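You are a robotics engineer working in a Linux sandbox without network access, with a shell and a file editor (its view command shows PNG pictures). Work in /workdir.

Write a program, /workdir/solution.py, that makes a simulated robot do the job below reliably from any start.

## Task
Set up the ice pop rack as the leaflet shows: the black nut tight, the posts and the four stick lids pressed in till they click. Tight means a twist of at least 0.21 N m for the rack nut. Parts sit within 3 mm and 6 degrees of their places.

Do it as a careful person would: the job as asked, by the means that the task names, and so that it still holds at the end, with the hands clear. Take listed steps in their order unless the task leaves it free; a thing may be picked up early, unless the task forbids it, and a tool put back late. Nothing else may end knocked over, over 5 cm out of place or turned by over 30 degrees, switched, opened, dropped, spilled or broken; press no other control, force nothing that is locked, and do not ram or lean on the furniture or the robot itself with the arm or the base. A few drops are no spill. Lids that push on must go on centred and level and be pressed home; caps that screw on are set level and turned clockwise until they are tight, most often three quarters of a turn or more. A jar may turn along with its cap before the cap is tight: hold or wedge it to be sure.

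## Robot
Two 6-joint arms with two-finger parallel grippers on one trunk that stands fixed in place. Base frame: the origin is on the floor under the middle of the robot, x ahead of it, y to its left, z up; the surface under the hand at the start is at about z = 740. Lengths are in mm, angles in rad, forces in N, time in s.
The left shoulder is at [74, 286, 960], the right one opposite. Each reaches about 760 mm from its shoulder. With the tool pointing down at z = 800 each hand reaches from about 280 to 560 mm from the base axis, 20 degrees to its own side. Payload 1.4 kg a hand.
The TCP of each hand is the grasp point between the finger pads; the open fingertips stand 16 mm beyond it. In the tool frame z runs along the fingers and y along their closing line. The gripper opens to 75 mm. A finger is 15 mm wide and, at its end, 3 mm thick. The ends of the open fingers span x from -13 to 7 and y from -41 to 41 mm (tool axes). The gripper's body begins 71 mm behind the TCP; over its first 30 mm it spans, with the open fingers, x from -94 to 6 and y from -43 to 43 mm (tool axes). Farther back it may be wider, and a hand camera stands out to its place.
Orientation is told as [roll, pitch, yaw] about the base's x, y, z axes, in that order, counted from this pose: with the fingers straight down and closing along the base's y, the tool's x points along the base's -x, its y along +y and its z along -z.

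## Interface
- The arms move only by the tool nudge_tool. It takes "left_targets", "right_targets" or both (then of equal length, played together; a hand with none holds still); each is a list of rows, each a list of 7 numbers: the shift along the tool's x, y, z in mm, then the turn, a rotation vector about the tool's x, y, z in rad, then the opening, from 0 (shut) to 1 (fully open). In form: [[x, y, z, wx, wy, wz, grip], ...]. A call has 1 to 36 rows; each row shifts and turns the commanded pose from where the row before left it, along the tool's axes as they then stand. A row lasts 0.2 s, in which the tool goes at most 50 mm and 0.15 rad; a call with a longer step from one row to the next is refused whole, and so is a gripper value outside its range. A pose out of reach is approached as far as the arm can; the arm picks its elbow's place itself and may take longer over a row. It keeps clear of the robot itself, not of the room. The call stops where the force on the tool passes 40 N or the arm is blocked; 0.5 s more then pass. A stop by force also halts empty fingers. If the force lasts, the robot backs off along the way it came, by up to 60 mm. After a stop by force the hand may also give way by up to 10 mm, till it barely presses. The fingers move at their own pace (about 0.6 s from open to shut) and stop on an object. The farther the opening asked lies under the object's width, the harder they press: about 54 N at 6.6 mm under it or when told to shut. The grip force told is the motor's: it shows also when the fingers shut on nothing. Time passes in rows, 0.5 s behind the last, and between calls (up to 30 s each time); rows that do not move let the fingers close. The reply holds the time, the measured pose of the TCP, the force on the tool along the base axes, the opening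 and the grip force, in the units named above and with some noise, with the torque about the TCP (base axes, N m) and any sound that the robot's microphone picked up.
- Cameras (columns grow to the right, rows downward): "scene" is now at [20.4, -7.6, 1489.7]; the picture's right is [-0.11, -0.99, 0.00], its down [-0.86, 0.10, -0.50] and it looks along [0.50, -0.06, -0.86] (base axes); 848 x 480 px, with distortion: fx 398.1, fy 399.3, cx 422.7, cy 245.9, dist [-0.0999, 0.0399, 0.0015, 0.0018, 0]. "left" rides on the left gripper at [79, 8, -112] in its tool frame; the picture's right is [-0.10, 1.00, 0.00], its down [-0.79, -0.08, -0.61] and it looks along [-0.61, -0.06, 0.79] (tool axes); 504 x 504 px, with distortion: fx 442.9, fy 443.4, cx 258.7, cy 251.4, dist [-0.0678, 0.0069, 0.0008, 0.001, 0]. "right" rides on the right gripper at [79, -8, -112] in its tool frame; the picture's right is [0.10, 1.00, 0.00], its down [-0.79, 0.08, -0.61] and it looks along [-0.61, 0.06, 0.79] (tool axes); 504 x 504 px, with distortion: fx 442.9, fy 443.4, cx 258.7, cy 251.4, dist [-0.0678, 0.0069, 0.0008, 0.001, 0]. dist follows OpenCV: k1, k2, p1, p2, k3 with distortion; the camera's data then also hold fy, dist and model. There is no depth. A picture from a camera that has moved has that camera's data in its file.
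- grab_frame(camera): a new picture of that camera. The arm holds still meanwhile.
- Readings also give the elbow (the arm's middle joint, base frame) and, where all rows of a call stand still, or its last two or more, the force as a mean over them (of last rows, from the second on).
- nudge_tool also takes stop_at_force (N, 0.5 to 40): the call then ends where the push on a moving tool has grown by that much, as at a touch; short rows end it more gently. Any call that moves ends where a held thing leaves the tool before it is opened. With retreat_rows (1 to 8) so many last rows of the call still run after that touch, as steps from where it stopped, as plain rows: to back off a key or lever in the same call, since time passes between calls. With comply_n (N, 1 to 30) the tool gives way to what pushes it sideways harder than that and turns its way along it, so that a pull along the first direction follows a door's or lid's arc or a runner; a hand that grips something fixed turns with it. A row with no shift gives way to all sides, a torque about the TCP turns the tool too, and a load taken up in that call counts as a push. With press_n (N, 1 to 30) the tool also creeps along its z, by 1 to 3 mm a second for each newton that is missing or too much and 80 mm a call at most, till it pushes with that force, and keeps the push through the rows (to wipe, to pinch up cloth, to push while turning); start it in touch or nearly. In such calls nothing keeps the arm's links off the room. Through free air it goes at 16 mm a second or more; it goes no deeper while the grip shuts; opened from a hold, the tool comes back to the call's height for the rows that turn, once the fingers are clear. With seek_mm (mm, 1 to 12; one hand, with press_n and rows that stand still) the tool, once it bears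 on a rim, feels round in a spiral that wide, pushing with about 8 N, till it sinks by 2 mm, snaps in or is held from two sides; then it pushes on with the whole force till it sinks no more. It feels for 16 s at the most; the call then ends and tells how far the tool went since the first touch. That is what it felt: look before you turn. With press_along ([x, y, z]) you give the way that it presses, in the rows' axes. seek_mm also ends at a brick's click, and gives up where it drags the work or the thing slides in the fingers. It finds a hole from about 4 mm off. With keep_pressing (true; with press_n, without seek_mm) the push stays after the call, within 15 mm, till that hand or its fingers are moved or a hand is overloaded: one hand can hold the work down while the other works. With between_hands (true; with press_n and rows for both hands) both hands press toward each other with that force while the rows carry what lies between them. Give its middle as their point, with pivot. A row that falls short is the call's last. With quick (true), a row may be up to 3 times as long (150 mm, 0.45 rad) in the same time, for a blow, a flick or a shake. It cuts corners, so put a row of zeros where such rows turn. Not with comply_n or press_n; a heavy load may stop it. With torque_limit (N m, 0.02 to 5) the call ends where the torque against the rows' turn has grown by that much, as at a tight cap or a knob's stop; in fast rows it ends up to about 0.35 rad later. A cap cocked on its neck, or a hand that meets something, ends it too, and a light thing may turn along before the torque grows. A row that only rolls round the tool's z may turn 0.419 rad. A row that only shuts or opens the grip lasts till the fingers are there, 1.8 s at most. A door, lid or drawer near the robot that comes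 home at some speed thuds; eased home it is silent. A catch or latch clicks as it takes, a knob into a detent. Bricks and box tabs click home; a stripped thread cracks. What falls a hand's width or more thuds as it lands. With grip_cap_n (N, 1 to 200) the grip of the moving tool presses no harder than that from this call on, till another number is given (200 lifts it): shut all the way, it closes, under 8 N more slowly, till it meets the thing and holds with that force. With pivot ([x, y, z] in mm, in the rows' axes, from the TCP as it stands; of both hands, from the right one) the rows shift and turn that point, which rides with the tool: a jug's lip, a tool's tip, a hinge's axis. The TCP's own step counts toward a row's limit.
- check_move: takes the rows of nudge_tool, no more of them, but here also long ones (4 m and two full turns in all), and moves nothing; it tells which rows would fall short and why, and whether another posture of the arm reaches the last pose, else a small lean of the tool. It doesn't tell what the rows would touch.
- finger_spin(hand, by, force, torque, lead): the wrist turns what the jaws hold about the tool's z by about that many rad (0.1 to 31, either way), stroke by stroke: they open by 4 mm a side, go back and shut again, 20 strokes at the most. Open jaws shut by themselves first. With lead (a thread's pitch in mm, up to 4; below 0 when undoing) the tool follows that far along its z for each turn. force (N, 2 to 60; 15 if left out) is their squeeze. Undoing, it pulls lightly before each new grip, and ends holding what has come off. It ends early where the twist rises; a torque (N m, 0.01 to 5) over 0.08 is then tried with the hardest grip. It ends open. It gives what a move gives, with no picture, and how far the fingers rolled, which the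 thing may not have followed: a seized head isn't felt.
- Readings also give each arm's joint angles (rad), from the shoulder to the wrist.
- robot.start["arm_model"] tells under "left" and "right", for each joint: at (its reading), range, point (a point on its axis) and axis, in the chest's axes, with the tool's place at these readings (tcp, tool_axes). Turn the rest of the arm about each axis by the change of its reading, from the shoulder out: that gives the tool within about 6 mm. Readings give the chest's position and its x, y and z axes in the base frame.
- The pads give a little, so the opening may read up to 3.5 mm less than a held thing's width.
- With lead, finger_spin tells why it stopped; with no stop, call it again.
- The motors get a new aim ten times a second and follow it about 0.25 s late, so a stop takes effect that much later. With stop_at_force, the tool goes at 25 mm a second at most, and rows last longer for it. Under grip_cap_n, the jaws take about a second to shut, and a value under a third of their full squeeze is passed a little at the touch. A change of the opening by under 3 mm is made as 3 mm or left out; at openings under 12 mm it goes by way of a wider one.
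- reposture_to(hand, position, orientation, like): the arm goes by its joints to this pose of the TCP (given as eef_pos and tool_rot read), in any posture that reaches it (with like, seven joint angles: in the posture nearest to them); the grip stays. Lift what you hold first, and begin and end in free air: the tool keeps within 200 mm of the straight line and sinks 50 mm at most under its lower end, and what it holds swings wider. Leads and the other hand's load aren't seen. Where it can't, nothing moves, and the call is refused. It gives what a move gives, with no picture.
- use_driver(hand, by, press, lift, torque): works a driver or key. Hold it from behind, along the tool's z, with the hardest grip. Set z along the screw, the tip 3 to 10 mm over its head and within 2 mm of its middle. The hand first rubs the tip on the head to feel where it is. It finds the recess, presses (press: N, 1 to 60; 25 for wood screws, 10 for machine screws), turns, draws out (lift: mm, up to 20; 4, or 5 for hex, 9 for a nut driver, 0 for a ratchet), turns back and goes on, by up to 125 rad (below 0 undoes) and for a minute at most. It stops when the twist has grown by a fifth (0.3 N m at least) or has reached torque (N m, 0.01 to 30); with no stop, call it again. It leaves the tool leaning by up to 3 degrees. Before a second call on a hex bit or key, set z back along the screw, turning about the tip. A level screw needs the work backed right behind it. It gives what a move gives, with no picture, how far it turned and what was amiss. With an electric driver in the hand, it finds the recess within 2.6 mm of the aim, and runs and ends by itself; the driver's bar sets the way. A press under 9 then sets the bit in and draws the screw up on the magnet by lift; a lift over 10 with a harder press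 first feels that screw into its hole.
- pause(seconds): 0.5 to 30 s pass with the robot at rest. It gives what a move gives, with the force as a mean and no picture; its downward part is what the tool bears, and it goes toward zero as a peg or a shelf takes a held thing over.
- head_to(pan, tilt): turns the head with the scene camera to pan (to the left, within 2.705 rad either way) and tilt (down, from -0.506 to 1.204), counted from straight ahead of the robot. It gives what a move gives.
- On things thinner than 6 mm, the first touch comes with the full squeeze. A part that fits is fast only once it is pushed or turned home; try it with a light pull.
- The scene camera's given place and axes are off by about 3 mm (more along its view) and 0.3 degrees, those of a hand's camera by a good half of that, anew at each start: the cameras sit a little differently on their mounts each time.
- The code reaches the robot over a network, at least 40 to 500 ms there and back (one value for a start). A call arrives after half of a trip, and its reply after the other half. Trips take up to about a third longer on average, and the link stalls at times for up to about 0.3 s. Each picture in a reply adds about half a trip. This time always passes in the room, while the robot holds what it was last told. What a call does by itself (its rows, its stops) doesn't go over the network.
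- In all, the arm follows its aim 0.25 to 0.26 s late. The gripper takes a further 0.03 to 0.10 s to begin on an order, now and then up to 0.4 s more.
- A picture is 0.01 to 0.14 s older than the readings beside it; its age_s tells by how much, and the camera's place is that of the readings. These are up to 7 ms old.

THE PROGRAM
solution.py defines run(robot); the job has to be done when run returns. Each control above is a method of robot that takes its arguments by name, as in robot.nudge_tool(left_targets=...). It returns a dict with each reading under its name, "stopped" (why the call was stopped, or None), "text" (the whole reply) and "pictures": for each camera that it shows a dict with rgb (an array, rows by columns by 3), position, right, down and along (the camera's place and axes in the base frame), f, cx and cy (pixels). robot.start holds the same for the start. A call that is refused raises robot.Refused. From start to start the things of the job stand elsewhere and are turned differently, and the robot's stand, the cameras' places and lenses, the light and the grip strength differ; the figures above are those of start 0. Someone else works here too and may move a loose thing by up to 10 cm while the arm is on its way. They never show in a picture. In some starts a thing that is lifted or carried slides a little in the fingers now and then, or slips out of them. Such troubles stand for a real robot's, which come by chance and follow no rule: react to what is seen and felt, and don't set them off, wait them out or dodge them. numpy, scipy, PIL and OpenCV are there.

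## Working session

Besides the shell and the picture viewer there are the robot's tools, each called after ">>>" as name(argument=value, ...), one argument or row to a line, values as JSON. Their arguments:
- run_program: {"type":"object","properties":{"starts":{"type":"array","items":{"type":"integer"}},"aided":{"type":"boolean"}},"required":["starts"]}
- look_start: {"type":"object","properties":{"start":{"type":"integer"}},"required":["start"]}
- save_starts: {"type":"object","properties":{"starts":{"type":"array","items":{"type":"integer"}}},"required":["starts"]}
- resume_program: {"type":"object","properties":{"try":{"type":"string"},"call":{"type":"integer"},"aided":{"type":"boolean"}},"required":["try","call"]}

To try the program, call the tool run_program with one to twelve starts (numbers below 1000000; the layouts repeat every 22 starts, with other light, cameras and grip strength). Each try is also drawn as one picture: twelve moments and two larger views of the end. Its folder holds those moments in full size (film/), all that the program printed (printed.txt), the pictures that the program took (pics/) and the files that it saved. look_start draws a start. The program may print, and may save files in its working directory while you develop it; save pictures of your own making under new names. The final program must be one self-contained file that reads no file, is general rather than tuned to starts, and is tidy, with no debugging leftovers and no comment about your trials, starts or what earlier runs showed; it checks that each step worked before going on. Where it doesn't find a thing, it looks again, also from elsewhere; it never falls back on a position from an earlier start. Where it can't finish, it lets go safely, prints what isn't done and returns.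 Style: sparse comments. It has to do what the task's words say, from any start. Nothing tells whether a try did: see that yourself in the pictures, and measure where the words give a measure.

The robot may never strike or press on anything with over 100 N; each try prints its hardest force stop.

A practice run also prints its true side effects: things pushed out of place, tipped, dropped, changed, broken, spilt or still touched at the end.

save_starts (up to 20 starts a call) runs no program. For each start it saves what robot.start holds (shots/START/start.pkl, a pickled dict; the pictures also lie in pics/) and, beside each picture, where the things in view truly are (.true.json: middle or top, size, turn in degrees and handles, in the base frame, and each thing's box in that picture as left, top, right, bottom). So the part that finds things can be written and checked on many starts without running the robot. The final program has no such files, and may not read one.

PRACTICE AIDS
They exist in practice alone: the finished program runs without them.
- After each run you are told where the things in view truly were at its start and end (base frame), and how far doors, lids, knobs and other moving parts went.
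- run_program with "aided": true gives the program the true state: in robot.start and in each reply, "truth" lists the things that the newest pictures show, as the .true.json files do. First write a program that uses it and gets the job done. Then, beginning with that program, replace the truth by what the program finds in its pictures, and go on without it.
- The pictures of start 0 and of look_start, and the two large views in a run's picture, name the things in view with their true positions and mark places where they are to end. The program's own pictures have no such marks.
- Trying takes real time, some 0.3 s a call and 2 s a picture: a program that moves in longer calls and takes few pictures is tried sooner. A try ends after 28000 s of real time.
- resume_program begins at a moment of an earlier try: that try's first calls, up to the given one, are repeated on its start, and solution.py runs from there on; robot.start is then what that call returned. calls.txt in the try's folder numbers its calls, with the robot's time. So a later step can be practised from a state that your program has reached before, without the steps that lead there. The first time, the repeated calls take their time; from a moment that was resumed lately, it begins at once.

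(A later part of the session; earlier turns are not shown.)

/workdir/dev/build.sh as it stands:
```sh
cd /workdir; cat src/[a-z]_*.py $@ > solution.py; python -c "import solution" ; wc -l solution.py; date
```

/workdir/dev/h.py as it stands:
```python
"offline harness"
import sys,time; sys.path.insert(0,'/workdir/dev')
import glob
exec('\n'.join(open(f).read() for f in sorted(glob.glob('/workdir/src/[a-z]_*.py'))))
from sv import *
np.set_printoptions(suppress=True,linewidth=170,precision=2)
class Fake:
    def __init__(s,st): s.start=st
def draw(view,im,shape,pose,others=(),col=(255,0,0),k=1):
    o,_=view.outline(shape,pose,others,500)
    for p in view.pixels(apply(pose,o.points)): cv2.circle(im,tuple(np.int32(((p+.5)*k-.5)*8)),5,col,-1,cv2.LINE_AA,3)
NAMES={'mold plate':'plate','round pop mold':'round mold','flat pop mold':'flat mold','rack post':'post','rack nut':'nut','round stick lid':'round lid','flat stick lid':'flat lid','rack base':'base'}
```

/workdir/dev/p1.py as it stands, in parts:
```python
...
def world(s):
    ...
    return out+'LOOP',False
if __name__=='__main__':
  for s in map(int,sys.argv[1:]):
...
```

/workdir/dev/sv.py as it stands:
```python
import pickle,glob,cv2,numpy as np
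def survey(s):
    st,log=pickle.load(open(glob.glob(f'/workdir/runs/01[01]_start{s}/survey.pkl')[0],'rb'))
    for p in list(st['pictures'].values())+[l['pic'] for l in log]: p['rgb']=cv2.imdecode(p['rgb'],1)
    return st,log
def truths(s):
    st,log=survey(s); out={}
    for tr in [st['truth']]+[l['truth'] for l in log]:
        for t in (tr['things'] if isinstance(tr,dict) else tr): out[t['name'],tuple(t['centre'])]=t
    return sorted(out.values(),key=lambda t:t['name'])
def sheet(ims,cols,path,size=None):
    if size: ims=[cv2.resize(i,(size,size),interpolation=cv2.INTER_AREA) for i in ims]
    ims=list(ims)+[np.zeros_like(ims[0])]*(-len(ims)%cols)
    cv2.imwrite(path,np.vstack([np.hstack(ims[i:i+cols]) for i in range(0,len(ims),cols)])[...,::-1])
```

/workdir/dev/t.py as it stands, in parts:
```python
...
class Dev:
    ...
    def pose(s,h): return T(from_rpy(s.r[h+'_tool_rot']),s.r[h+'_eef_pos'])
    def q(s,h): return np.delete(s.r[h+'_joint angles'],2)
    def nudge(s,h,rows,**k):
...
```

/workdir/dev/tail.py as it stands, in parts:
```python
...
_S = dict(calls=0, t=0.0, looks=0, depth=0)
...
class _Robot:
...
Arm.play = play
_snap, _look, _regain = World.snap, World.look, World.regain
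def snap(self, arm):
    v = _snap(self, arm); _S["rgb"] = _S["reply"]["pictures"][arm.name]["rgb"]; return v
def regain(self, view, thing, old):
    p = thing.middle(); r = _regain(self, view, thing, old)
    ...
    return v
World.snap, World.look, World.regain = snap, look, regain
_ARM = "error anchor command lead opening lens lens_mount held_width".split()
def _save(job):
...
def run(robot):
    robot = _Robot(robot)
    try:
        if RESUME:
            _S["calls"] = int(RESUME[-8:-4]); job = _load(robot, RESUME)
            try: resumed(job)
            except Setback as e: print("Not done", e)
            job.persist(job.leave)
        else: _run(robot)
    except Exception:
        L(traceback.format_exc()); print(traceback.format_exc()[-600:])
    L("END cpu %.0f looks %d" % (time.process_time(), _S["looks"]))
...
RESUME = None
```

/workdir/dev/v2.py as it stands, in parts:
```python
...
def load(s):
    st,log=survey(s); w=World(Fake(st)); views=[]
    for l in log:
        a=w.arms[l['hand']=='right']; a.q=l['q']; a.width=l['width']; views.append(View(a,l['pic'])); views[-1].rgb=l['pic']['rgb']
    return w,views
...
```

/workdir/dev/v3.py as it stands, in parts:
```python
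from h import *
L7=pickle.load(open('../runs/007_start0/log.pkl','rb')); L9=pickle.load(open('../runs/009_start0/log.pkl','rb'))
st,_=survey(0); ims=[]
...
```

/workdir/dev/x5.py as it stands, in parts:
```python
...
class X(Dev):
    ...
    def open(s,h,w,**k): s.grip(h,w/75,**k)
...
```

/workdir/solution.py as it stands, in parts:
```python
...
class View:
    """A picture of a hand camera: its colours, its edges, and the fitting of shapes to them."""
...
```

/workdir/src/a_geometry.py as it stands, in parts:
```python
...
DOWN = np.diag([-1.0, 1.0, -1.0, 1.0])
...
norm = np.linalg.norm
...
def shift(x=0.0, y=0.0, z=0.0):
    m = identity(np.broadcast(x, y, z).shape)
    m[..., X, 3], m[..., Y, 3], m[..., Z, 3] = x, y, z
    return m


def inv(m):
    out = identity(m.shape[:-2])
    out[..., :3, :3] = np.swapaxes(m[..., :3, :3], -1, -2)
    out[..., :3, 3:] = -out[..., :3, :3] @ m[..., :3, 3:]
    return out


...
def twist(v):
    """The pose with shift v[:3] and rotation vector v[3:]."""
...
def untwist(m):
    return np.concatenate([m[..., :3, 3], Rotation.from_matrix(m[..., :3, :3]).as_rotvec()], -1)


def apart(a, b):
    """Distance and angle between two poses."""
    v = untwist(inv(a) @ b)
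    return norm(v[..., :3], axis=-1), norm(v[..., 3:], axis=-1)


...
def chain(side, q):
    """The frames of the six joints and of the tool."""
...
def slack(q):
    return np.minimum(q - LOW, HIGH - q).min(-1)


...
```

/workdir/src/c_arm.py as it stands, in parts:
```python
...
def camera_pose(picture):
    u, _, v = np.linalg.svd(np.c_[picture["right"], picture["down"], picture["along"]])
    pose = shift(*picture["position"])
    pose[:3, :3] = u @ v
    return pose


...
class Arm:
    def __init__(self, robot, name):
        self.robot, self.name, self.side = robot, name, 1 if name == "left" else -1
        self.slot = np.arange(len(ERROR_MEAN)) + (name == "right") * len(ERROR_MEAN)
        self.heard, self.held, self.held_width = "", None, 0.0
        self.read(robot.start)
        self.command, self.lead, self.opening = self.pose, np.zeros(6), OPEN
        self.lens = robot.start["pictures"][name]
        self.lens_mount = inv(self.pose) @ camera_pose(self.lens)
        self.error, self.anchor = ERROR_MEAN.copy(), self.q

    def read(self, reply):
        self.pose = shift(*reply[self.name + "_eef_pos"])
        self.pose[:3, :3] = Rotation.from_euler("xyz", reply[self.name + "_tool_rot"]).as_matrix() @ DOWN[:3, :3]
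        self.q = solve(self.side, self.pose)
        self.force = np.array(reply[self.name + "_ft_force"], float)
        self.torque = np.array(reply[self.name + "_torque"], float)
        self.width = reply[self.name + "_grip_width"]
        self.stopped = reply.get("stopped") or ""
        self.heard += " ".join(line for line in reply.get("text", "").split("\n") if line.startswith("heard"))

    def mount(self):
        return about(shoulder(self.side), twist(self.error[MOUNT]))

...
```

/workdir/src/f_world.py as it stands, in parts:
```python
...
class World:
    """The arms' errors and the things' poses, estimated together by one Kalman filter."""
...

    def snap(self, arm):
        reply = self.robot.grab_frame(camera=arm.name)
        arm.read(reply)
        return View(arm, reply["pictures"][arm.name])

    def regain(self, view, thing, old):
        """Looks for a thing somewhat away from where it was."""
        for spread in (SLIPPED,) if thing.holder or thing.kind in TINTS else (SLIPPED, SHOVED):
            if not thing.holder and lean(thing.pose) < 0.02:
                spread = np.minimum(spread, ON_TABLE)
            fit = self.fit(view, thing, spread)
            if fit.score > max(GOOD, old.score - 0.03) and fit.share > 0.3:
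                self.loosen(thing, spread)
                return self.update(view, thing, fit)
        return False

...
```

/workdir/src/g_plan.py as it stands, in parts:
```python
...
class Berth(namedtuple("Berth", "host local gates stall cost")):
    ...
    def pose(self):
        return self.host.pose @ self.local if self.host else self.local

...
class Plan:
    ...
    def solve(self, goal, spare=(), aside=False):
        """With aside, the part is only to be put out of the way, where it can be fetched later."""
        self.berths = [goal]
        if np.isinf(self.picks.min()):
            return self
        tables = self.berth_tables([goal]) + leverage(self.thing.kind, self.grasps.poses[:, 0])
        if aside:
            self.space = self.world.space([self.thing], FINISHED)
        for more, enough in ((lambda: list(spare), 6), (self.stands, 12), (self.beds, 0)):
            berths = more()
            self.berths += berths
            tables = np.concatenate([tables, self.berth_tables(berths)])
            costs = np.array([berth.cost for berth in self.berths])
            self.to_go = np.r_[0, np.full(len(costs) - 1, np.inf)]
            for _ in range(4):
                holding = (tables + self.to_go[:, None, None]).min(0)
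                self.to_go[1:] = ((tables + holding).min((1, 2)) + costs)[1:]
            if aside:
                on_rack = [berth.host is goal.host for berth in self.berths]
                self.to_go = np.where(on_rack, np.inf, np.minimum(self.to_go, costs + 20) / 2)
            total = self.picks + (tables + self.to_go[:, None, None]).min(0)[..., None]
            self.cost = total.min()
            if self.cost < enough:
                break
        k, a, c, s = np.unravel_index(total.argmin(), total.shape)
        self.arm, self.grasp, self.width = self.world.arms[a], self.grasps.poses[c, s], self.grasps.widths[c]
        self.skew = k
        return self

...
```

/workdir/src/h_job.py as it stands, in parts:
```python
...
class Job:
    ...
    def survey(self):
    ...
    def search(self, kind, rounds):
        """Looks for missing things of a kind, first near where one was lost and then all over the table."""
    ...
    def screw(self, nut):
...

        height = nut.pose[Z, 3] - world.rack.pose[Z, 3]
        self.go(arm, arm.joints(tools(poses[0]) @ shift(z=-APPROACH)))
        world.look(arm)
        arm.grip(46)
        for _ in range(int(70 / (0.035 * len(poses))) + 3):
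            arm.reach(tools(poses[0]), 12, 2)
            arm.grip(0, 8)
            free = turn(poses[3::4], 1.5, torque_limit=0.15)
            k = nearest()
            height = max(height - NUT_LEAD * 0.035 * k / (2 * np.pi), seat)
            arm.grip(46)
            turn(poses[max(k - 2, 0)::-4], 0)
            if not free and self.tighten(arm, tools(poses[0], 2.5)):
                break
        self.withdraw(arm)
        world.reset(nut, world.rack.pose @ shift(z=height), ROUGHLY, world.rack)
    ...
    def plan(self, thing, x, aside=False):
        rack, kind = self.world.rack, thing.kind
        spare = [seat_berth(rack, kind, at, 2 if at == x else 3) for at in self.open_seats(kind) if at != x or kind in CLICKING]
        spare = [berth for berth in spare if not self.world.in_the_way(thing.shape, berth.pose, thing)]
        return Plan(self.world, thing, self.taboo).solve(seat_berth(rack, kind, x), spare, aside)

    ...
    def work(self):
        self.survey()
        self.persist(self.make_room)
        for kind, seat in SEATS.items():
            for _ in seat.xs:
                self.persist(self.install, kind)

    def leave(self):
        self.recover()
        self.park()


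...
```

```bash
cd /workdir/dev; cat > m1.py <<'E'
# kinematic mock: exercises the job logic without vision
from p1 import *
import types
class Mock:
    class Refused(Exception): pass
    def __init__(s,st):
        s.start=st; s.r={k:v for k,v in st.items() if k!='pictures'}; s.t=0; s.calls=0; s.turned=0; s.gap=(1e9,); s.press=0
        s.pose={n:Arm(s,n).pose for n in('left','right')}
    def nudge_tool(s,left_targets=None,right_targets=None,**k):
        n='left' if left_targets else 'right'; rows=np.array(left_targets or right_targets); a=s.job.world.arms[n=='right']; r=s.r
        assert len(rows)<=36 and norm(rows[:,:3],axis=1).max()<=50 and norm(rows[:,3:6],axis=1).max()<=.15,rows
        for row in rows:
            s.pose[n]=s.pose[n]@twist(row[:6]); q=solve(a.side,s.pose[n])
            if slack(q)<-.03: print('LIMIT',n,q,[f.name for f in traceback.extract_stack()[-6:-2]])
        P=s.pose[n]; r[n+'_eef_pos']=P[:3,3]; r[n+'_tool_rot']=Rotation.from_matrix(P[:3,:3]@DOWN[:3,:3]).as_euler('xyz')
        r[n+'_grip_width']=rows[-1,6]*75 or s.width-1.2; r['stopped']=None; r['text']=''; r[n+'_ft_force']=[0,0,0]
        if 'press' in [f.name for f in traceback.extract_stack()]: r['text']='heard: snap'
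        if 'torque_limit' in k:
            s.turned+=norm(rows[:,3:6],axis=1).sum()
            if s.turned>38.5: r['stopped']='torque'
        s.t+=.2*len(rows)+.8; s.calls+=1
        return r
import traceback
def look(self,arm):
    self.robot.t+=.4; self.robot.looks+=1; return types.SimpleNamespace(used={t:.9 for t in self.things})
World.look=look
_pick=Job.pick; _put=Job.put; _drive=Job.drive;_rec=Job.install
def pick(self,plan):
    self.world.robot.width=plan.width; OUT.append('%s %s%s%.0f'%(plan.thing.kind.replace('round ','r').replace('flat ','f'),plan.arm.name[0].upper(),'~'*(plan.skew>0),np.degrees(np.arccos(-plan.grasp[2,2])))); _pick(self,plan)
def install(self,kind):
    try: _rec(self,kind)
    except Setback as e: OUT.append('!!'+str(e)); raise
Job.pick=pick; Job.install=install
if __name__=='__main__':
  for s in map(int,sys.argv[1:]):
    w=world(s); m=Mock(w.robot.start); m.looks=0; job=m.job=Job(m); w.robot=m; job.world=w; OUT=[]; t0=time.time()
    for a in w.arms: a.robot=m
    job.survey=lambda:None
    try: job.work(); job.leave()
    except Setback as e: OUT.append('FAIL '+str(e))
    print(s,'cpu %.0f sim %.0f calls %d looks %d'%(time.time()-t0,m.t,m.calls,m.looks),', '.join(OUT),flush=True)
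E
python m1.py 0 2>&1 | tail -20
```

```text
Traceback (most recent call last):
  File "/workdir/dev/m1.py", line 39, in <module>
    try: job.work(); job.leave()
         ~~~~~~~~^^
  File "<string>", line 1995, in work
  File "<string>", line 1985, in persist
  File "/workdir/dev/m1.py", line 31, in install
    try: _rec(self,kind)
         ~~~~^^^^^^^^^^^
  File "<string>", line 1969, in install
  File "<string>", line 1955, in fetch
  File "<string>", line 1830, in hop
  File "/workdir/dev/m1.py", line 29, in pick
    self.world.robot.width=plan.width; OUT.append('%s %s%s%.0f'%(plan.thing.kind.replace('round ','r').replace('flat ','f'),plan.arm.name[0].upper(),'~'*(plan.skew>0),np.degrees(np.arccos(-plan.grasp[2,2])))); _pick(self,plan)
                                                                                                                                                     ~~~^^~~~~~~~~~~~~
TypeError: can't multiply sequence by non-int of type 'numpy.bool'
```

```bash
cd /workdir/dev; sed -i "s/'~'\*(plan.skew>0)/'~'*int(plan.skew>0)/" m1.py; sed -i 's/self.skew = k/self.skew = int(k)/' ../src/g_plan.py; python m1.py 0 2>&1 | tail -20
```

```text
0 cpu 24 sim 783 calls 345 looks 75 post R30, post L10, plate R25, nut R10, rmold L20, rmold L40, fmold R60, fmold L70, rlid R90, rlid R10, rlid R150, rlid R80, rlid L20, flid R110, flid R80, flid R20, flid R120, flid R80, flid R10
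```

```bash
cd /workdir; sh dev/build.sh dev/tail.py; rm -f log.txt
```

```text
2108 solution.py
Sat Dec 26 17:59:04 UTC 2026
```

>>> run_program(
  starts=[0,1,2,3],
)

```text
start 0: the program ran to its end; ended at 7 s after 3 calls; force stops 0; side effects: none; picture: runs/012_start0/film.png
truly, at the start (base frame, mm): mold plate middle [564.0, -135.0, 756.0], turned -105.0 degrees; round pop mold middle [316.0, 114.0, 784.0], turned -27.0 degrees; round pop mold middle [506.0, 364.0, 784.0], turned -160.0 degrees; flat pop mold middle [623.0, 93.0, 784.0], turned -115.0 degrees; rack post middle [345.0, 265.0, 793.0], turned -90.0 degrees; rack post middle [345.0, 215.0, 793.0], turned -90.0 degrees; rack nut middle [300.0, -69.0, 751.0], turned -73.0 degrees; round stick lid middle [514.0, -555.0, 763.0], turned -112.0 degrees; flat stick lid middle [403.0, -340.0, 766.0], turned 90.0 degrees; flat stick lid middle [268.0, -371.0, 758.0], turned 10.0 degrees; rack base middle [420.0, -100.0, 793.0], turned -90.0 degrees; mold board middle [425.0, 215.0, 755.0], turned -90.0 degrees; plate rest middle [564.0, -135.0, 747.0], turned -105.0 degrees; lid board middle [425.0, -415.0, 773.0], turned -90.0 degrees
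truly, at the end (base frame, mm): mold plate middle [564.0, -135.0, 756.0], turned -105.0 degrees; round pop mold middle [316.0, 114.0, 784.0], turned -27.0 degrees; round pop mold middle [506.0, 364.0, 784.0], turned -160.0 degrees; flat pop mold middle [623.0, 93.0, 784.0], turned -115.0 degrees; rack post middle [345.0, 265.0, 793.0], turned -90.0 degrees; rack post middle [345.0, 215.0, 793.0], turned -90.0 degrees; rack nut middle [300.0, -69.0, 751.0], turned -73.0 degrees; round stick lid middle [596.0, -332.0, 763.0], turned 20.0 degrees; round stick lid middle [514.0, -555.0, 763.0], turned -112.0 degrees; flat stick lid middle [403.0, -340.0, 766.0], turned 90.0 degrees; flat stick lid middle [268.0, -371.0, 758.0], turned 10.0 degrees; mold board middle [425.0, 215.0, 755.0], turned -90.0 degrees; lid board middle [425.0, -415.0, 773.0], turned -90.0 degrees; rack base middle [420.0, -100.0, 793.0], turned -90.0 degrees; plate rest middle [564.0, -135.0, 747.0], turned -105.0 degrees
           ~~~~~~~~~~^^^^^
  File "solution.py", line 2060, in look
    v = _look(self, arm); _S["looks"] += 1; im = np.array(_S["rgb"])[:400].copy()
  File "solution.py", line 1186, in look
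    view = self.snap(arm)
  File "solution.py", line 2052, in snap
    v = _snap(self, arm); _S["rgb"] = _S["reply"]["pictures"][arm.name]["rgb"]; return v
  File "solution.py", line 1210, in snap
    arm.read(reply)
    ~~~~~~~~^^^^^^^
  File "solution.py", line 440, in read
    self.pose = shift(*reply[self.name + "_eef_pos"])
                       ~~~~~^^^^^^^^^^^^^^^^^^^^^^^^
KeyError: 'left_eef_pos'

start 1: the program ran to its end; ended at 8 s after 3 calls; force stops 0; side effects: none; picture: runs/012_start1/film.png
truly, at the start (base frame, mm): mold plate middle [555.0, -50.0, 756.0], turned -90.0 degrees; round pop mold middle [292.0, 161.0, 784.0], turned -115.0 degrees; round pop mold middle [441.0, 392.0, 784.0], turned 92.0 degrees; flat pop mold middle [623.0, 214.0, 784.0], turned -77.0 degrees; flat pop mold middle [381.0, 386.0, 784.0], turned 171.0 degrees; rack post middle [345.0, 315.0, 793.0], turned -90.0 degrees; rack post middle [345.0, 265.0, 793.0], turned -90.0 degrees; rack nut middle [310.0, 414.0, 751.0], turned 39.0 degrees; round stick lid middle [260.0, -248.0, 763.0], turned -77.0 degrees; flat stick lid middle [545.0, -239.0, 758.0], turned 146.0 degrees; flat stick lid middle [336.0, -265.0, 758.0], turned 61.0 degrees; rack base middle [420.0, -50.0, 793.0], turned -90.0 degrees; mold board middle [425.0, 265.0, 755.0], turned -90.0 degrees; plate rest middle [555.0, -50.0, 747.0], turned -90.0 degrees; lid board middle [425.0, -365.0, 773.0], turned -90.0 degrees
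truly, at the end (base frame, mm): mold plate middle [555.0, -50.0, 756.0], turned -90.0 degrees; round pop mold middle [292.0, 161.0, 784.0], turned -115.0 degrees; round pop mold middle [441.0, 392.0, 784.0], turned 92.0 degrees; flat pop mold middle [381.0, 386.0, 784.0], turned 171.0 degrees; rack post middle [345.0, 315.0, 793.0], turned -90.0 degrees; rack post middle [345.0, 265.0, 793.0], turned -90.0 degrees; rack nut middle [310.0, 414.0, 751.0], turned 39.0 degrees; round stick lid middle [432.0, -484.0, 763.0], turned -157.0 degrees; round stick lid middle [260.0, -248.0, 763.0], turned -77.0 degrees; flat stick lid middle [545.0, -239.0, 758.0], turned 146.0 degrees; flat stick lid middle [336.0, -265.0, 758.0], turned 61.0 degrees; lid board middle [425.0, -365.0, 773.0], turned -90.0 degrees; rack base middle [420.0, -50.0, 793.0], turned -90.0 degrees; mold board middle [425.0, 265.0, 755.0], turned -90.0 degrees; plate rest middle [555.0, -50.0, 747.0], turned -90.0 degrees
           ~~~~~~~~~~^^^^^
  File "solution.py", line 2060, in look
    v = _look(self, arm); _S["looks"] += 1; im = np.array(_S["rgb"])[:400].copy()
  File "solution.py", line 1186, in look
    view = self.snap(arm)
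  File "solution.py", line 2052, in snap
    v = _snap(self, arm); _S["rgb"] = _S["reply"]["pictures"][arm.name]["rgb"]; return v
  File "solution.py", line 1210, in snap
    arm.read(reply)
    ~~~~~~~~^^^^^^^
  File "solution.py", line 440, in read
    self.pose = shift(*reply[self.name + "_eef_pos"])
                       ~~~~~^^^^^^^^^^^^^^^^^^^^^^^^
KeyError: 'left_eef_pos'

start 2: the program ran to its end; ended at 8 s after 3 calls; force stops 0; side effects: none; picture: runs/012_start2/film.png
truly, at the start (base frame, mm): mold plate middle [559.0, -5.0, 756.0], turned -94.0 degrees; round pop mold middle [293.0, 175.0, 784.0], turned 78.0 degrees; round pop mold middle [299.0, 16.0, 784.0], turned -139.0 degrees; flat pop mold middle [450.0, 154.0, 784.0], turned -160.0 degrees; flat pop mold middle [548.0, 411.0, 784.0], turned -99.0 degrees; rack post middle [345.0, 315.0, 793.0], turned -90.0 degrees; rack post middle [345.0, 265.0, 793.0], turned -90.0 degrees; rack nut middle [420.0, 396.0, 751.0], turned 149.0 degrees; round stick lid middle [631.0, -383.0, 757.0], turned 14.0 degrees; round stick lid middle [400.0, -489.0, 762.0], turned -180.0 degrees; flat stick lid middle [448.0, -286.0, 758.0], turned 161.0 degrees; flat stick lid middle [577.0, -471.0, 758.0], turned 27.0 degrees; rack base middle [420.0, -50.0, 793.0], turned -90.0 degrees; mold board middle [425.0, 265.0, 755.0], turned -90.0 degrees; plate rest middle [559.0, -5.0, 747.0], turned -94.0 degrees; lid board middle [491.0, -375.0, 773.0], turned -80.0 degrees
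truly, at the end (base frame, mm): mold plate middle [559.0, -5.0, 756.0], turned -94.0 degrees; round pop mold middle [293.0, 175.0, 784.0], turned 78.0 degrees; round pop mold middle [299.0, 16.0, 784.0], turned -139.0 degrees; flat pop mold middle [450.0, 154.0, 784.0], turned -160.0 degrees; rack post middle [345.0, 315.0, 793.0], turned -90.0 degrees; rack post middle [345.0, 265.0, 793.0], turned -90.0 degrees; rack nut middle [420.0, 396.0, 751.0], turned 149.0 degrees; round stick lid middle [631.0, -383.0, 757.0], turned 14.0 degrees; round stick lid middle [400.0, -489.0, 762.0], turned -180.0 degrees; flat stick lid middle [448.0, -286.0, 758.0], turned 161.0 degrees; flat stick lid middle [577.0, -471.0, 758.0], turned 27.0 degrees; rack base middle [420.0, -50.0, 793.0], turned -90.0 degrees; lid board middle [491.0, -375.0, 773.0], turned -80.0 degrees; mold board middle [425.0, 265.0, 755.0], turned -90.0 degrees; plate rest middle [559.0, -5.0, 747.0], turned -94.0 degrees; ice pop rack leaflet middle [728.0, 25.0, 873.0], turned -86.0 degrees
           ~~~~~~~~~~^^^^^
  File "solution.py", line 2060, in look
    v = _look(self, arm); _S["looks"] += 1; im = np.array(_S["rgb"])[:400].copy()
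  File "solution.py", line 1186, in look
    view = self.snap(arm)
  File "solution.py", line 2052, in snap
    v = _snap(self, arm); _S["rgb"] = _S["reply"]["pictures"][arm.name]["rgb"]; return v
  File "solution.py", line 1210, in snap
    arm.read(reply)
    ~~~~~~~~^^^^^^^
  File "solution.py", line 440, in read
    self.pose = shift(*reply[self.name + "_eef_pos"])
                       ~~~~~^^^^^^^^^^^^^^^^^^^^^^^^
KeyError: 'left_eef_pos'

start 3: the program ran to its end; ended at 9 s after 3 calls; force stops 0; side effects: none; picture: runs/012_start3/film.png
truly, at the start (base frame, mm): mold plate middle [477.0, -75.0, 756.0], turned -89.0 degrees; round pop mold middle [452.0, 160.0, 784.0], turned -85.0 degrees; round pop mold middle [269.0, 128.0, 784.0], turned 107.0 degrees; flat pop mold middle [493.0, 371.0, 792.0], turned -103.0 degrees; flat pop mold middle [256.0, -96.0, 784.0], turned -115.0 degrees; rack post middle [318.0, 369.0, 793.0], turned -94.0 degrees; rack post middle [315.0, 319.0, 793.0], turned -94.0 degrees; rack nut middle [231.0, 273.0, 751.0], turned 13.0 degrees; round stick lid middle [389.0, -271.0, 761.0], turned -140.0 degrees; round stick lid middle [567.0, -304.0, 763.0], turned -55.0 degrees; flat stick lid middle [298.0, -486.0, 758.0], turned -170.0 degrees; flat stick lid middle [270.0, -172.0, 758.0], turned 178.0 degrees; mold board middle [395.0, 313.0, 755.0], turned -94.0 degrees; rack base middle [370.0, -50.0, 793.0], turned -90.0 degrees; plate rest middle [477.0, -75.0, 747.0], turned -89.0 degrees; lid board middle [375.0, -365.0, 773.0], turned -90.0 degrees
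truly, at the end (base frame, mm): mold plate middle [477.0, -75.0, 756.0], turned -89.0 degrees; round pop mold middle [452.0, 160.0, 784.0], turned -85.0 degrees; round pop mold middle [269.0, 128.0, 784.0], turned 107.0 degrees; flat pop mold middle [493.0, 371.0, 792.0], turned -103.0 degrees; flat pop mold middle [256.0, -96.0, 784.0], turned -115.0 degrees; rack post middle [318.0, 369.0, 793.0], turned -94.0 degrees; rack post middle [315.0, 319.0, 793.0], turned -94.0 degrees; rack nut middle [231.0, 273.0, 751.0], turned 13.0 degrees; round stick lid middle [389.0, -271.0, 761.0], turned -140.0 degrees; round stick lid middle [567.0, -304.0, 763.0], turned -55.0 degrees; flat stick lid middle [298.0, -486.0, 758.0], turned -170.0 degrees; flat stick lid middle [270.0, -172.0, 758.0], turned 178.0 degrees; lid board middle [375.0, -365.0, 773.0], turned -90.0 degrees; rack base middle [370.0, -50.0, 793.0], turned -90.0 degrees; plate rest middle [477.0, -75.0, 747.0], turned -89.0 degrees; mold board middle [395.0, 313.0, 755.0], turned -94.0 degrees
           ~~~~~~~~~~^^^^^
  File "solution.py", line 2060, in look
    v = _look(self, arm); _S["looks"] += 1; im = np.array(_S["rgb"])[:400].copy()
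  File "solution.py", line 1186, in look
    view = self.snap(arm)
  File "solution.py", line 2052, in snap
    v = _snap(self, arm); _S["rgb"] = _S["reply"]["pictures"][arm.name]["rgb"]; return v
  File "solution.py", line 1210, in snap
    arm.read(reply)
    ~~~~~~~~^^^^^^^
  File "solution.py", line 440, in read
    self.pose = shift(*reply[self.name + "_eef_pos"])
                       ~~~~~^^^^^^^^^^^^^^^^^^^^^^^^
KeyError: 'left_eef_pos'
```

```bash
cd /workdir/dev; cat > q2.py <<'E'
from v2 import *
for s in (0,3,7,12):
    st,log=survey(s); w=World(Fake(st)); out=[]
    for l in log:
        a=w.arms[l['hand']=='right']; P=camera_pose(l['pic'])@inv(a.lens_mount); d,an=apart(P,chain(a.side,l['q'])[6]); out.append('%.2f/%.2f'%(d,np.degrees(an)))
    print(*out)
print(l['pic']['right'],l['pic']['position'],l['pic']['age_s'])
E
python q2.py
```

```text
0.42/0.12 0.68/0.08 0.55/0.11 0.76/0.11 0.98/0.12 0.88/0.09 0.44/0.06 0.56/0.11 0.53/0.09 0.60/0.03 0.41/0.13 1.50/0.25
1.68/0.21 1.72/0.16 1.64/0.14 0.87/0.18 0.42/0.12 0.66/0.19 0.83/0.15 1.07/0.06 0.68/0.07 1.16/0.16 1.42/0.15 0.45/0.20
0.56/0.05 0.47/0.06 0.30/0.09 0.64/0.08 1.12/0.12 0.97/0.11 0.59/0.08 0.93/0.05 0.43/0.09 1.05/0.29 0.41/0.06 0.60/0.08
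1.05/0.07 1.44/0.08 1.45/0.04 0.95/0.10 0.55/0.14 1.07/0.06 0.83/0.06 0.67/0.19 0.86/0.02 0.72/0.08 0.57/0.10 0.78/0.07
[0.05 0.94 0.32] [ 140.3   80.5 1138.4] 0.048
```

```bash
cd /workdir/dev; cat > q2.py <<'E'
from v2 import *
for s in (3,):
    st,log=survey(s); w=World(Fake(st)); out=[]; last={}
    for l in log:
        a=w.arms[l['hand']=='right']; P=camera_pose(l['pic'])@inv(a.lens_mount); q=solve(a.side,P)
        print(l['hand'],untwist(inv(chain(a.side,l['q'])[6])@P)*[1,1,1,57,57,57],'dq',np.degrees(q-l['q']),'move',np.sign(l['q']-last.get(a,l['q']))); last[a]=l['q']
print([repr(x) for x in l['pic']['right']],l['pic']['position'].tolist())
E
python q2.py
```

```text
left [0.91 0.65 1.26 0.08 0.09 0.17] dq [-0.24  0.02  0.13 -0.13 -0.04 -0.37] move [0. 0. 0. 0. 0. 0.]
left [ 1.35  0.68  0.83  0.14 -0.02  0.07] dq [-0.24  0.21 -0.42  0.11 -0.05 -0.28] move [-1. -1.  1. -1.  1. -1.]
left [1.27 0.75 0.73 0.06 0.04 0.12] dq [-0.53 -0.02 -0.09 -0.36 -0.01 -0.82] move [-1. -1.  1. -1. -1.  1.]
left [ 0.14 -0.78  0.36  0.06 -0.09  0.15] dq [ 0.11  0.1  -0.14 -0.08  0.09 -0.01] move [-1.  1. -1.  1. -1.  1.]
left [ 0.27 -0.19  0.26 -0.04 -0.09  0.06] dq [ 0.1  -0.   -0.01 -0.03  0.15  0.03] move [ 1.  1. -1. -1. -1. -1.]
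left [ 0.4  -0.52 -0.03  0.11 -0.13  0.08] dq [ 0.12  0.08 -0.13 -0.02  0.17  0.03] move [-1. -1.  1.  1.  1.  1.]
right [ 0.78 -0.14  0.26  0.13 -0.02 -0.05] dq [-0.16 -0.15  0.21 -0.21 -0.   -0.22] move [0. 0. 0. 0. 0. 0.]
right [ 0.95 -0.45  0.23  0.05  0.02  0.  ] dq [-0.29 -0.07  0.1  -0.11 -0.08 -0.27] move [ 1. -1. -1.  1.  1.  1.]
right [ 0.54 -0.26  0.32  0.05 -0.05  0.01] dq [-0.27 -0.07  0.07 -0.16 -0.13 -0.28] move [-1. -1.  1. -1.  1. -1.]
right [ 0.86 -0.49  0.61  0.15  0.01 -0.  ] dq [-0.34 -0.06  0.05 -0.43 -0.16 -0.52] move [ 1. -1.  1. -1.  1. -1.]
right [ 1.3   0.07  0.58  0.12 -0.    0.09] dq [-0.16 -0.16  0.06 -0.36 -0.01 -0.38] move [ 1.  1. -1.  1.  1.  1.]
right [-0.07  0.05  0.44  0.18  0.07 -0.05] dq [ 0.02  0.27 -0.36  0.28  0.   -0.09] move [ 1. -1. -1. -1. -1.  1.]
['np.float64(0.0511)', 'np.float64(0.9451)', 'np.float64(0.3228)'] [139.4, 80.8, 1142.2]
```

```bash
cd /workdir/dev; cat > q3.py <<'E'
from v2 import *
import glob
def eef(r,n):
    P=shift(*r[n+'_eef_pos']); P[:3,:3]=Rotation.from_euler('xyz',r[n+'_tool_rot']).as_matrix()@DOWN[:3,:3]; return P
k=[1,1,1,57,57,57]
for f in ('009_start0','008_start0'):
  for l in pickle.load(open(f'/workdir/runs/{f}/log.pkl','rb')):
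    n=l['hand']; sd=1 if n=='left' else -1; r=l['r']; P=eef(r,n); Q=chain(sd,np.delete(r[n+'_joint angles'],2))[6]; C=camera_pose(l['pic'])
    print(n,'eef-fk',untwist(inv(Q)@P)*k,'cam in eef',(inv(P)@C)[:3,3],'cam in fk',(inv(Q)@C)[:3,3],untwist(inv(Q)@C)[3:]*57)
M=pickle.load(open('/workdir/runs/009_start0/mv.pkl','rb'))
import re
for m in M[8:20]:
    t=m['r']['text']; print(re.search('right_eef_pos.*\n.*',t)[0].replace('\n',' '),re.search('right_joint.*',t)[0])
E
python q3.py
```

```text
left eef-fk [ 0.04 -0.27 -0.18 -0.02 -0.01  0.04] cam in eef [  78.74    7.62 -113.06] cam in fk [  78.79    7.37 -113.23] [-28.33 -31.25  91.37]
left eef-fk [-0.11 -0.2   0.25  0.04  0.06  0.07] cam in eef [  79.24    7.12 -113.23] cam in fk [  79.      7.1  -113.06] [-28.3  -31.24  91.41]
right eef-fk [ 0.66  0.47 -0.22 -0.05  0.11 -0.03] cam in eef [  79.2    -7.41 -112.48] cam in fk [  79.64   -7.08 -112.84] [-30.46 -27.46  80.68]
right eef-fk [-0.38 -0.35 -0.    0.02 -0.07  0.08] cam in eef [  79.12   -7.68 -112.79] cam in fk [  78.89   -7.88 -112.69] [-30.44 -27.67  80.8 ]
right eef-fk [ 0.13 -0.51  0.13  0.05  0.14  0.09] cam in eef [  79.25   -7.46 -112.53] cam in fk [  79.1    -7.75 -112.61] [-30.31 -27.59  80.76]
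right eef-fk [ 0.18  0.44  0.01 -0.05  0.02 -0.02] cam in eef [  79.68   -7.42 -112.73] cam in fk [  79.83   -7.11 -112.73] [-30.43 -27.55  80.69]
right eef-fk [ 0.5  -0.02 -0.03 -0.02  0.09 -0.07] cam in eef [  79.33   -7.52 -112.71] cam in fk [  79.64   -7.68 -112.86] [-30.39 -27.55  80.66]
right eef-fk [-0.11 -0.34  0.34  0.09 -0.02  0.03] cam in eef [  79.14   -7.52 -112.91] cam in fk [  79.08   -7.64 -112.55] [-30.42 -27.64  80.7 ]
right eef-fk [ 0.36 -0.07  0.14 -0.01  0.1  -0.01] cam in eef [  79.41   -7.15 -112.6 ] cam in fk [  79.58   -7.25 -112.6 ] [-30.39 -27.6   80.72]
right eef-fk [ 0.12  0.43 -0.27  0.02 -0.03 -0.  ] cam in eef [  79.31   -7.56 -112.64] cam in fk [  79.48   -7.09 -112.87] [-30.46 -27.61  80.71]
right eef-fk [-0.11  0.2  -0.73 -0.06 -0.12 -0.  ] cam in eef [  79.16   -7.56 -112.57] cam in fk [  79.29   -7.49 -113.13] [-30.58 -27.65  80.62]
right eef-fk [ 0.45  0.06  0.2   0.07 -0.03 -0.1 ] cam in eef [  79.22   -7.83 -112.55] cam in fk [  79.71   -7.77 -112.32] [-30.43 -27.54  80.59]
right eef-fk [ 0.21  0.03  0.34  0.03  0.1  -0.06] cam in eef [  79.59   -7.73 -112.44] cam in fk [  79.6    -7.73 -112.24] [-30.39 -27.48  80.7 ]
right eef-fk [ 0.11 -0.49  0.14  0.02  0.07 -0.01] cam in eef [  79.5    -7.35 -112.92] cam in fk [  79.46   -7.82 -112.89] [-30.37 -27.58  80.73]
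right eef-fk [-0.03 -0.15 -0.09  0.   -0.01  0.04] cam in eef [  79.33   -7.26 -112.75] cam in fk [  79.34   -7.35 -112.82] [-30.43 -27.64  80.72]
right eef-fk [ 0.24  0.18  0.11  0.07  0.06 -0.  ] cam in eef [  79.65   -8.18 -112.47] cam in fk [  79.78   -7.87 -112.45] [-30.4  -27.5   80.69]
left eef-fk [ 0.81 -0.13  0.25 -0.01  0.1  -0.05] cam in eef [  78.8     7.74 -113.36] cam in fk [  79.41    7.52 -113.26] [-28.17 -31.13  91.33]
left eef-fk [-0.62  0.38 -0.39 -0.02 -0.11 -0.01] cam in eef [  78.88    7.12 -113.03] cam in fk [  78.48    7.44 -113.27] [-28.37 -31.25  91.31]
left eef-fk [ 0.21 -0.17  0.35 -0.02  0.06 -0.  ] cam in eef [  78.99    7.26 -113.13] cam in fk [  79.08    7.05 -112.86] [-28.28 -31.13  91.38]
left eef-fk [ 0.07 -0.11  0.14 -0.02 -0.05 -0.02] cam in eef [  78.67    7.24 -113.45] cam in fk [  78.83    7.06 -113.26] [-28.33 -31.21  91.35]
left eef-fk [-0.01 -0.3  -0.01  0.04  0.09 -0.06] cam in eef [  79.35    7.64 -113.02] cam in fk [  79.18    7.34 -113.15] [-28.26 -31.23  91.26]
left eef-fk [-0.54  0.01 -0.07  0.1  -0.09  0.03] cam in eef [  79.25    7.4  -113.21] cam in fk [  78.88    7.64 -113.15] [-28.34 -31.34  91.31]
left eef-fk [-0.51  0.03  0.01  0.04 -0.1  -0.06] cam in eef [  78.85    7.57 -113.26] cam in fk [  78.55    7.59 -113.1 ] [-28.42 -31.29  91.3 ]
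left eef-fk [ 0.11 -0.11  0.26 -0.05  0.05 -0.02] cam in eef [  79.      7.47 -113.44] cam in fk [  79.03    7.23 -113.25] [-28.27 -31.13  91.33]
left eef-fk [ 0.14  0.15 -0.19  0.01 -0.01 -0.13] cam in eef [  79.03    7.39 -113.15] cam in fk [  79.2     7.39 -113.33] [-28.3  -31.2   91.25]
left eef-fk [0.46 0.17 0.06 0.01 0.09 0.  ] cam in eef [  79.25    7.38 -112.94] cam in fk [  79.54    7.59 -113.01] [-28.24 -31.11  91.35]
left eef-fk [-0.11  0.05 -0.26 -0.07 -0.01  0.04] cam in eef [  78.5     7.7  -113.63] cam in fk [  78.41    7.65 -113.89] [-28.37 -31.18  91.35]
right eef-fk [-0.19 -0.01  0.16  0.08 -0.    0.07] cam in eef [  78.92   -7.47 -112.38] cam in fk [  78.75   -7.24 -112.22] [-30.44 -27.69  80.67]
right eef-fk [-0.26  0.15 -0.16 -0.09 -0.03 -0.08] cam in eef [  78.95   -7.1  -112.84] cam in fk [  78.75   -7.24 -112.94] [-30.45 -27.61  80.63]
right eef-fk [-0.11 -0.31 -0.52 -0.08  0.07  0.  ] cam in eef [  78.97   -6.98 -112.47] cam in fk [  78.74   -7.43 -113.08] [-30.37 -27.66  80.71]
right eef-fk [ 0.3   0.21 -0.08 -0.03  0.   -0.04] cam in eef [  78.94   -7.63 -113.09] cam in fk [  79.23   -7.53 -113.18] [-30.47 -27.53  80.7 ]
right eef-fk [ 0.12 -0.07  0.14 -0.02  0.   -0.04] cam in eef [  79.12   -7.46 -113.02] cam in fk [  79.22   -7.63 -112.88] [-30.44 -27.62  80.71]
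right eef-fk [ 0.16  0.05 -0.11  0.    0.07 -0.05] cam in eef [  79.25   -7.91 -112.99] cam in fk [  79.26   -7.93 -113.2 ] [-30.45 -27.62  80.66]
right eef-fk [ 0.08 -0.13 -0.04  0.06 -0.   -0.01] cam in eef [  78.55   -7.38 -112.8 ] cam in fk [  78.63   -7.4  -112.84] [-30.48 -27.59  80.68]
right eef-fk [-0.26  0.23  0.29 -0.1  -0.    0.06] cam in eef [  79.85   -7.9  -112.9 ] cam in fk [  79.61   -7.8  -112.59] [-30.42 -27.54  80.78]
right eef-fk [-0.15 -0.41 -0.1   0.01 -0.05  0.  ] cam in eef [  79.01   -7.75 -112.74] cam in fk [  78.95   -8.13 -112.78] [-30.39 -27.64  80.77]
right eef-fk [ 0.36  0.03 -0.22  0.    0.09  0.04] cam in eef [  78.9    -7.86 -113.2 ] cam in fk [  79.09   -7.76 -113.54] [-30.42 -27.55  80.77]
right eef-fk [-0.3  -0.19 -0.02  0.01 -0.06 -0.05] cam in eef [  79.2    -7.51 -112.68] cam in fk [  78.99   -7.75 -112.63] [-30.41 -27.61  80.67]
right eef-fk [-0.16  0.29  0.01 -0.04 -0.03 -0.02] cam in eef [  79.28   -7.8  -112.56] cam in fk [  79.18   -7.63 -112.5 ] [-30.49 -27.56  80.72]
right eef-fk [ 0.57  0.3  -0.26 -0.13  0.03 -0.12] cam in eef [  79.27   -7.38 -112.66] cam in fk [  79.76   -7.5  -112.94] [-30.46 -27.47  80.64]
right eef-fk [-0.34 -0.01 -0.07 -0.    0.05  0.06] cam in eef [  79.2    -7.57 -113.12] cam in fk [  78.78   -7.49 -113.26] [-30.5  -27.57  80.77]
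right_eef_pos: [175.0, -446.0, 979.4] right_tool_rot: [0.0, -0.045, -0.902] right_joint angles: [-0.902, -0.202, 0.0, 2.002, 1.297, 1.571, -0.002]
right_eef_pos: [175.0, -446.0, 979.4] right_tool_rot: [0.0, -0.045, -0.902] right_joint angles: [-0.902, -0.202, 0.0, 2.002, 1.297, 1.571, -0.002]
right_eef_pos: [175.0, -446.0, 979.5] right_tool_rot: [0.0, -0.045, -0.902] right_joint angles: [-0.902, -0.202, 0.0, 2.002, 1.297, 1.571, -0.002]
right_eef_pos: [175.0, -446.0, 979.5] right_tool_rot: [0.0, -0.045, -0.902] right_joint angles: [-0.902, -0.202, 0.0, 2.002, 1.297, 1.571, -0.002]
right_eef_pos: [175.1, -446.0, 979.5] right_tool_rot: [0.0, -0.045, -0.902] right_joint angles: [-0.902, -0.202, 0.0, 2.002, 1.297, 1.571, -0.002]
right_eef_pos: [175.1, -446.0, 979.5] right_tool_rot: [0.0, -0.045, -0.902] right_joint angles: [-0.902, -0.202, 0.0, 2.002, 1.297, 1.571, -0.002]
right_eef_pos: [175.0, -446.0, 979.5] right_tool_rot: [0.0, -0.045, -0.902] right_joint angles: [-0.902, -0.202, 0.0, 2.002, 1.297, 1.571, -0.002]
right_eef_pos: [175.1, -446.0, 979.5] right_tool_rot: [0.0, -0.045, -0.902] right_joint angles: [-0.902, -0.202, 0.0, 2.002, 1.297, 1.571, -0.002]
right_eef_pos: [175.1, -446.0, 979.5] right_tool_rot: [0.0, -0.045, -0.902] right_joint angles: [-0.902, -0.202, 0.0, 2.002, 1.297, 1.571, -0.002]
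right_eef_pos: [175.1, -446.0, 979.5] right_tool_rot: [0.0, -0.045, -0.902] right_joint angles: [-0.902, -0.202, 0.0, 2.002, 1.297, 1.571, -0.002]
right_eef_pos: [175.1, -446.0, 979.5] right_tool_rot: [0.0, -0.045, -0.902] right_joint angles: [-0.902, -0.202, 0.0, 2.002, 1.297, 1.571, -0.002]
right_eef_pos: [175.0, -446.0, 979.5] right_tool_rot: [0.0, -0.045, -0.902] right_joint angles: [-0.902, -0.202, 0.0, 2.002, 1.297, 1.571, -0.002]
```

```bash
cd /workdir; python - <<'E'
s=open('/workdir/src/c_arm.py').read()
s=s.replace('''    def mount(self):''','''    def picture(self):
        """Takes a picture; its camera's place also tells where the arm has come to rest."""
        picture = self.robot.grab_frame(camera=self.name)["pictures"][self.name]
        camera = camera_pose(picture)
        self.lens_offsets.append(untwist(inv(self.pose @ self.lens_mount) @ camera))
        self.pose = camera @ inv(self.lens_mount @ twist(np.mean(self.lens_offsets, 0)))
        self.q = solve(self.side, self.pose)
        return picture

    def mount(self):''')
s=s.replace("self.lens_mount = inv(self.pose) @ camera_pose(self.lens)","self.lens_mount, self.lens_offsets = inv(self.pose) @ camera_pose(self.lens), [np.zeros(6)]")
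open('/workdir/src/c_arm.py','w').write(s)
s=open('/workdir/src/f_world.py').read()
a=s.index('    def snap('); b=s.index('    def regain')
s=s[:a]+s[b:]
s=s.replace("view = self.snap(arm)","view = View(arm, arm.picture())")
open('/workdir/src/f_world.py','w').write(s)
s=open('/workdir/dev/tail.py').read()
s=s.replace('''_snap, _look, _regain = World.snap, World.look, World.regain
def snap(self, arm):
    v = _snap(self, arm); _S["rgb"] = _S["reply"]["pictures"][arm.name]["rgb"]; return v
''','''_look, _regain = World.look, World.regain
''').replace('np.array(_S["rgb"])','np.array(_S["reply"]["pictures"][arm.name]["rgb"])').replace("World.snap, World.look, World.regain = snap, look, regain","World.look, World.regain = look, regain").replace("lens_mount held_width","lens_mount lens_offsets held_width")
s=s.replace("print(traceback.format_exc()[-600:])","print(traceback.format_exc()[-200:])")
open('/workdir/dev/tail.py','w').write(s)
E
sh dev/build.sh dev/tail.py; rm -f log.txt
cat > dev/m2.py <<'E'
# replay a survey through the built solution.py (with tail) to catch errors
import sys,os; sys.path.insert(0,'/workdir/dev'); os.makedirs('/tmp/m2',exist_ok=True); os.chdir('/tmp/m2')
from sv import *
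exec(open('/workdir/solution.py').read())
st,log=survey(int(sys.argv[1]))
class R:
    start=st; Refused=type('R',(Exception,),{})
    def grab_frame(s,camera): return {'pictures':{camera:s.cur['pic']}}
r=_Robot(R()); job=Job(r)
def scan(points,count):
    views=[]
    for l in log:
        a=job.world.arms[l['hand']=='right']; a.pose=chain(a.side,l['q'])[6]; r.r.cur=l; views.append(job.world.look(a))
    return views
job.scan=scan; job.survey()
w=job.world
for l in log:
    a=w.arms[l['hand']=='right']; a.pose=chain(a.side,l['q'])[6]; r.r.cur=l; _S['calls']+=0; w.look(a)
E
python dev/m2.py 3; cut -c1-250 /tmp/m2/log.txt | tail -32
```

```text
2110 solution.py
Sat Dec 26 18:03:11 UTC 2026
  0   0.0  J.surveyTraceback (most recent call last):
  File "/workdir/dev/m2.py", line 5, in <module>
    st,log=survey(int(sys.argv[1]))
           ~~~~~~^^^^^^^^^^^^^^^^^^
  File "<string>", line 2089, in survey
  File "<string>", line 2029, in g
  File "<string>", line 1654, in survey
AttributeError: 'int' object has no attribute 'world'
```

```bash
cd /workdir; sed -i 's/^exec(open.*/st,log=survey(int(sys.argv[1])); exec(open("\/workdir\/solution.py").read())/; /^st,log=survey(int(sys.argv\[1\]))$/d' dev/m2.py; python dev/m2.py 3; cut -c1-250 /tmp/m2/log.txt | tail -32
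```

```text
 10   0.0    look 0.0s
 11   0.0    look 0.0s
 12   0.0    look 0.0s
 12   0.0  found base[360.8 -49.4 793.1] l0
 12   0.0  found mold board[383.7 315.5 754.8] l0
 12   0.0  found lid board[ 366.2 -363.6  773. ] l0
 12   0.0  found plate[468.5 -73.  756.4] l0
 12   0.0  found plate rest[468.5 -73.  746.9] l0
 12   0.0  found nut[219.6 273.9 749.8] l0
 12   0.0  found round mold[441.9 162.6 783. ] l0
 12   0.0  found round mold[258.7 128.3 784. ] l0
 12   0.0  found flat mold[247.1 -96.2 783.5] l0
 12   0.0  found flat mold[481.3 374.8 790.4] l0
 12   0.0  found round lid[ 559.3 -301.7  760.7] l111
 12   0.0  found round lid[ 379.9 -268.8  760.7] l98
 12   0.0  found flat lid[ 289.5 -484.2  760.6] l106
 12   0.0  found flat lid[ 261.  -171.7  758.9] l106
 12   0.0  found post[303.8 320.3 793.1] l0
 12   0.0  found post[306.8 370.2 793.1] l0
 12   0.0  STATE [] cpu 19
 13   0.0  look 0.4s base 0.89 d497.4; plate 0.80 d539.0; round mold 0.74 d90.9; round mold 0.77 d383.4;
 14   0.0  look 0.4s mold board 0.74 d390.5; flat mold 0.69 d360.1; round mold 0.92 d296.5;
 15   0.0  look 0.4s mold board 0.83 d226.3; flat mold 0.62 d274.1; post 0.66 d217.0; post 0.59 d237.3;
 16   0.0  look 0.4s base 0.92 d646.2; plate 0.81 d702.7; round mold 0.68 d236.5;
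 17   0.0  look 0.9s base 0.70 d332.9; plate 0.72 d418.8; lid board 0.64 d505.1; flat mold 0.82 d285.9; flat lid 0.80 d554.0; flat lid 0.78 d336.9; round lid 0.80 d574.8; round lid 0.75 d455.2;
 18   0.0  look 0.3s mold board 0.76 d567.3; flat mold 0.73 d711.7; post 0.53 d468.2; nut 0.72 d358.7;
 19   0.0  look 0.3s base 0.81 d220.5; plate 0.62 d253.7; flat lid 0.66 d465.6; round lid 0.98 d534.5; round mold 0.88 d120.9;
 20   0.0  look 0.4s base 0.77 d255.2; plate 0.76 d286.4; mold board 0.79 d354.8; flat mold 0.73 d211.4; flat mold 0.86 d399.0; round mold 0.80 d329.5; round mold 0.78 d270.4; post 0.53 d339.5; post 0.58 d355.9; nut 0.87 d303.3;
 21   0.0  look 0.5s lid board 0.81 d502.4; flat lid 0.69 d473.6; round lid 0.77 d705.8; round lid 0.74 d511.9;
 22   0.0  look 0.4s lid board 0.87 d134.8; flat lid 0.63 d96.1; round lid 0.86 d275.2; round lid 0.87 d231.4;
 23   0.0  look 0.5s plate 0.93 d275.0; lid board 0.79 d202.7; round lid 0.83 d268.3; round lid 0.76 d191.9;
 24   0.0  look 0.5s mold board 0.66 d709.3; round mold 0.88 d417.9; round mold 0.76 d471.7; post 0.70 d815.3; nut 0.89 d738.1;
```

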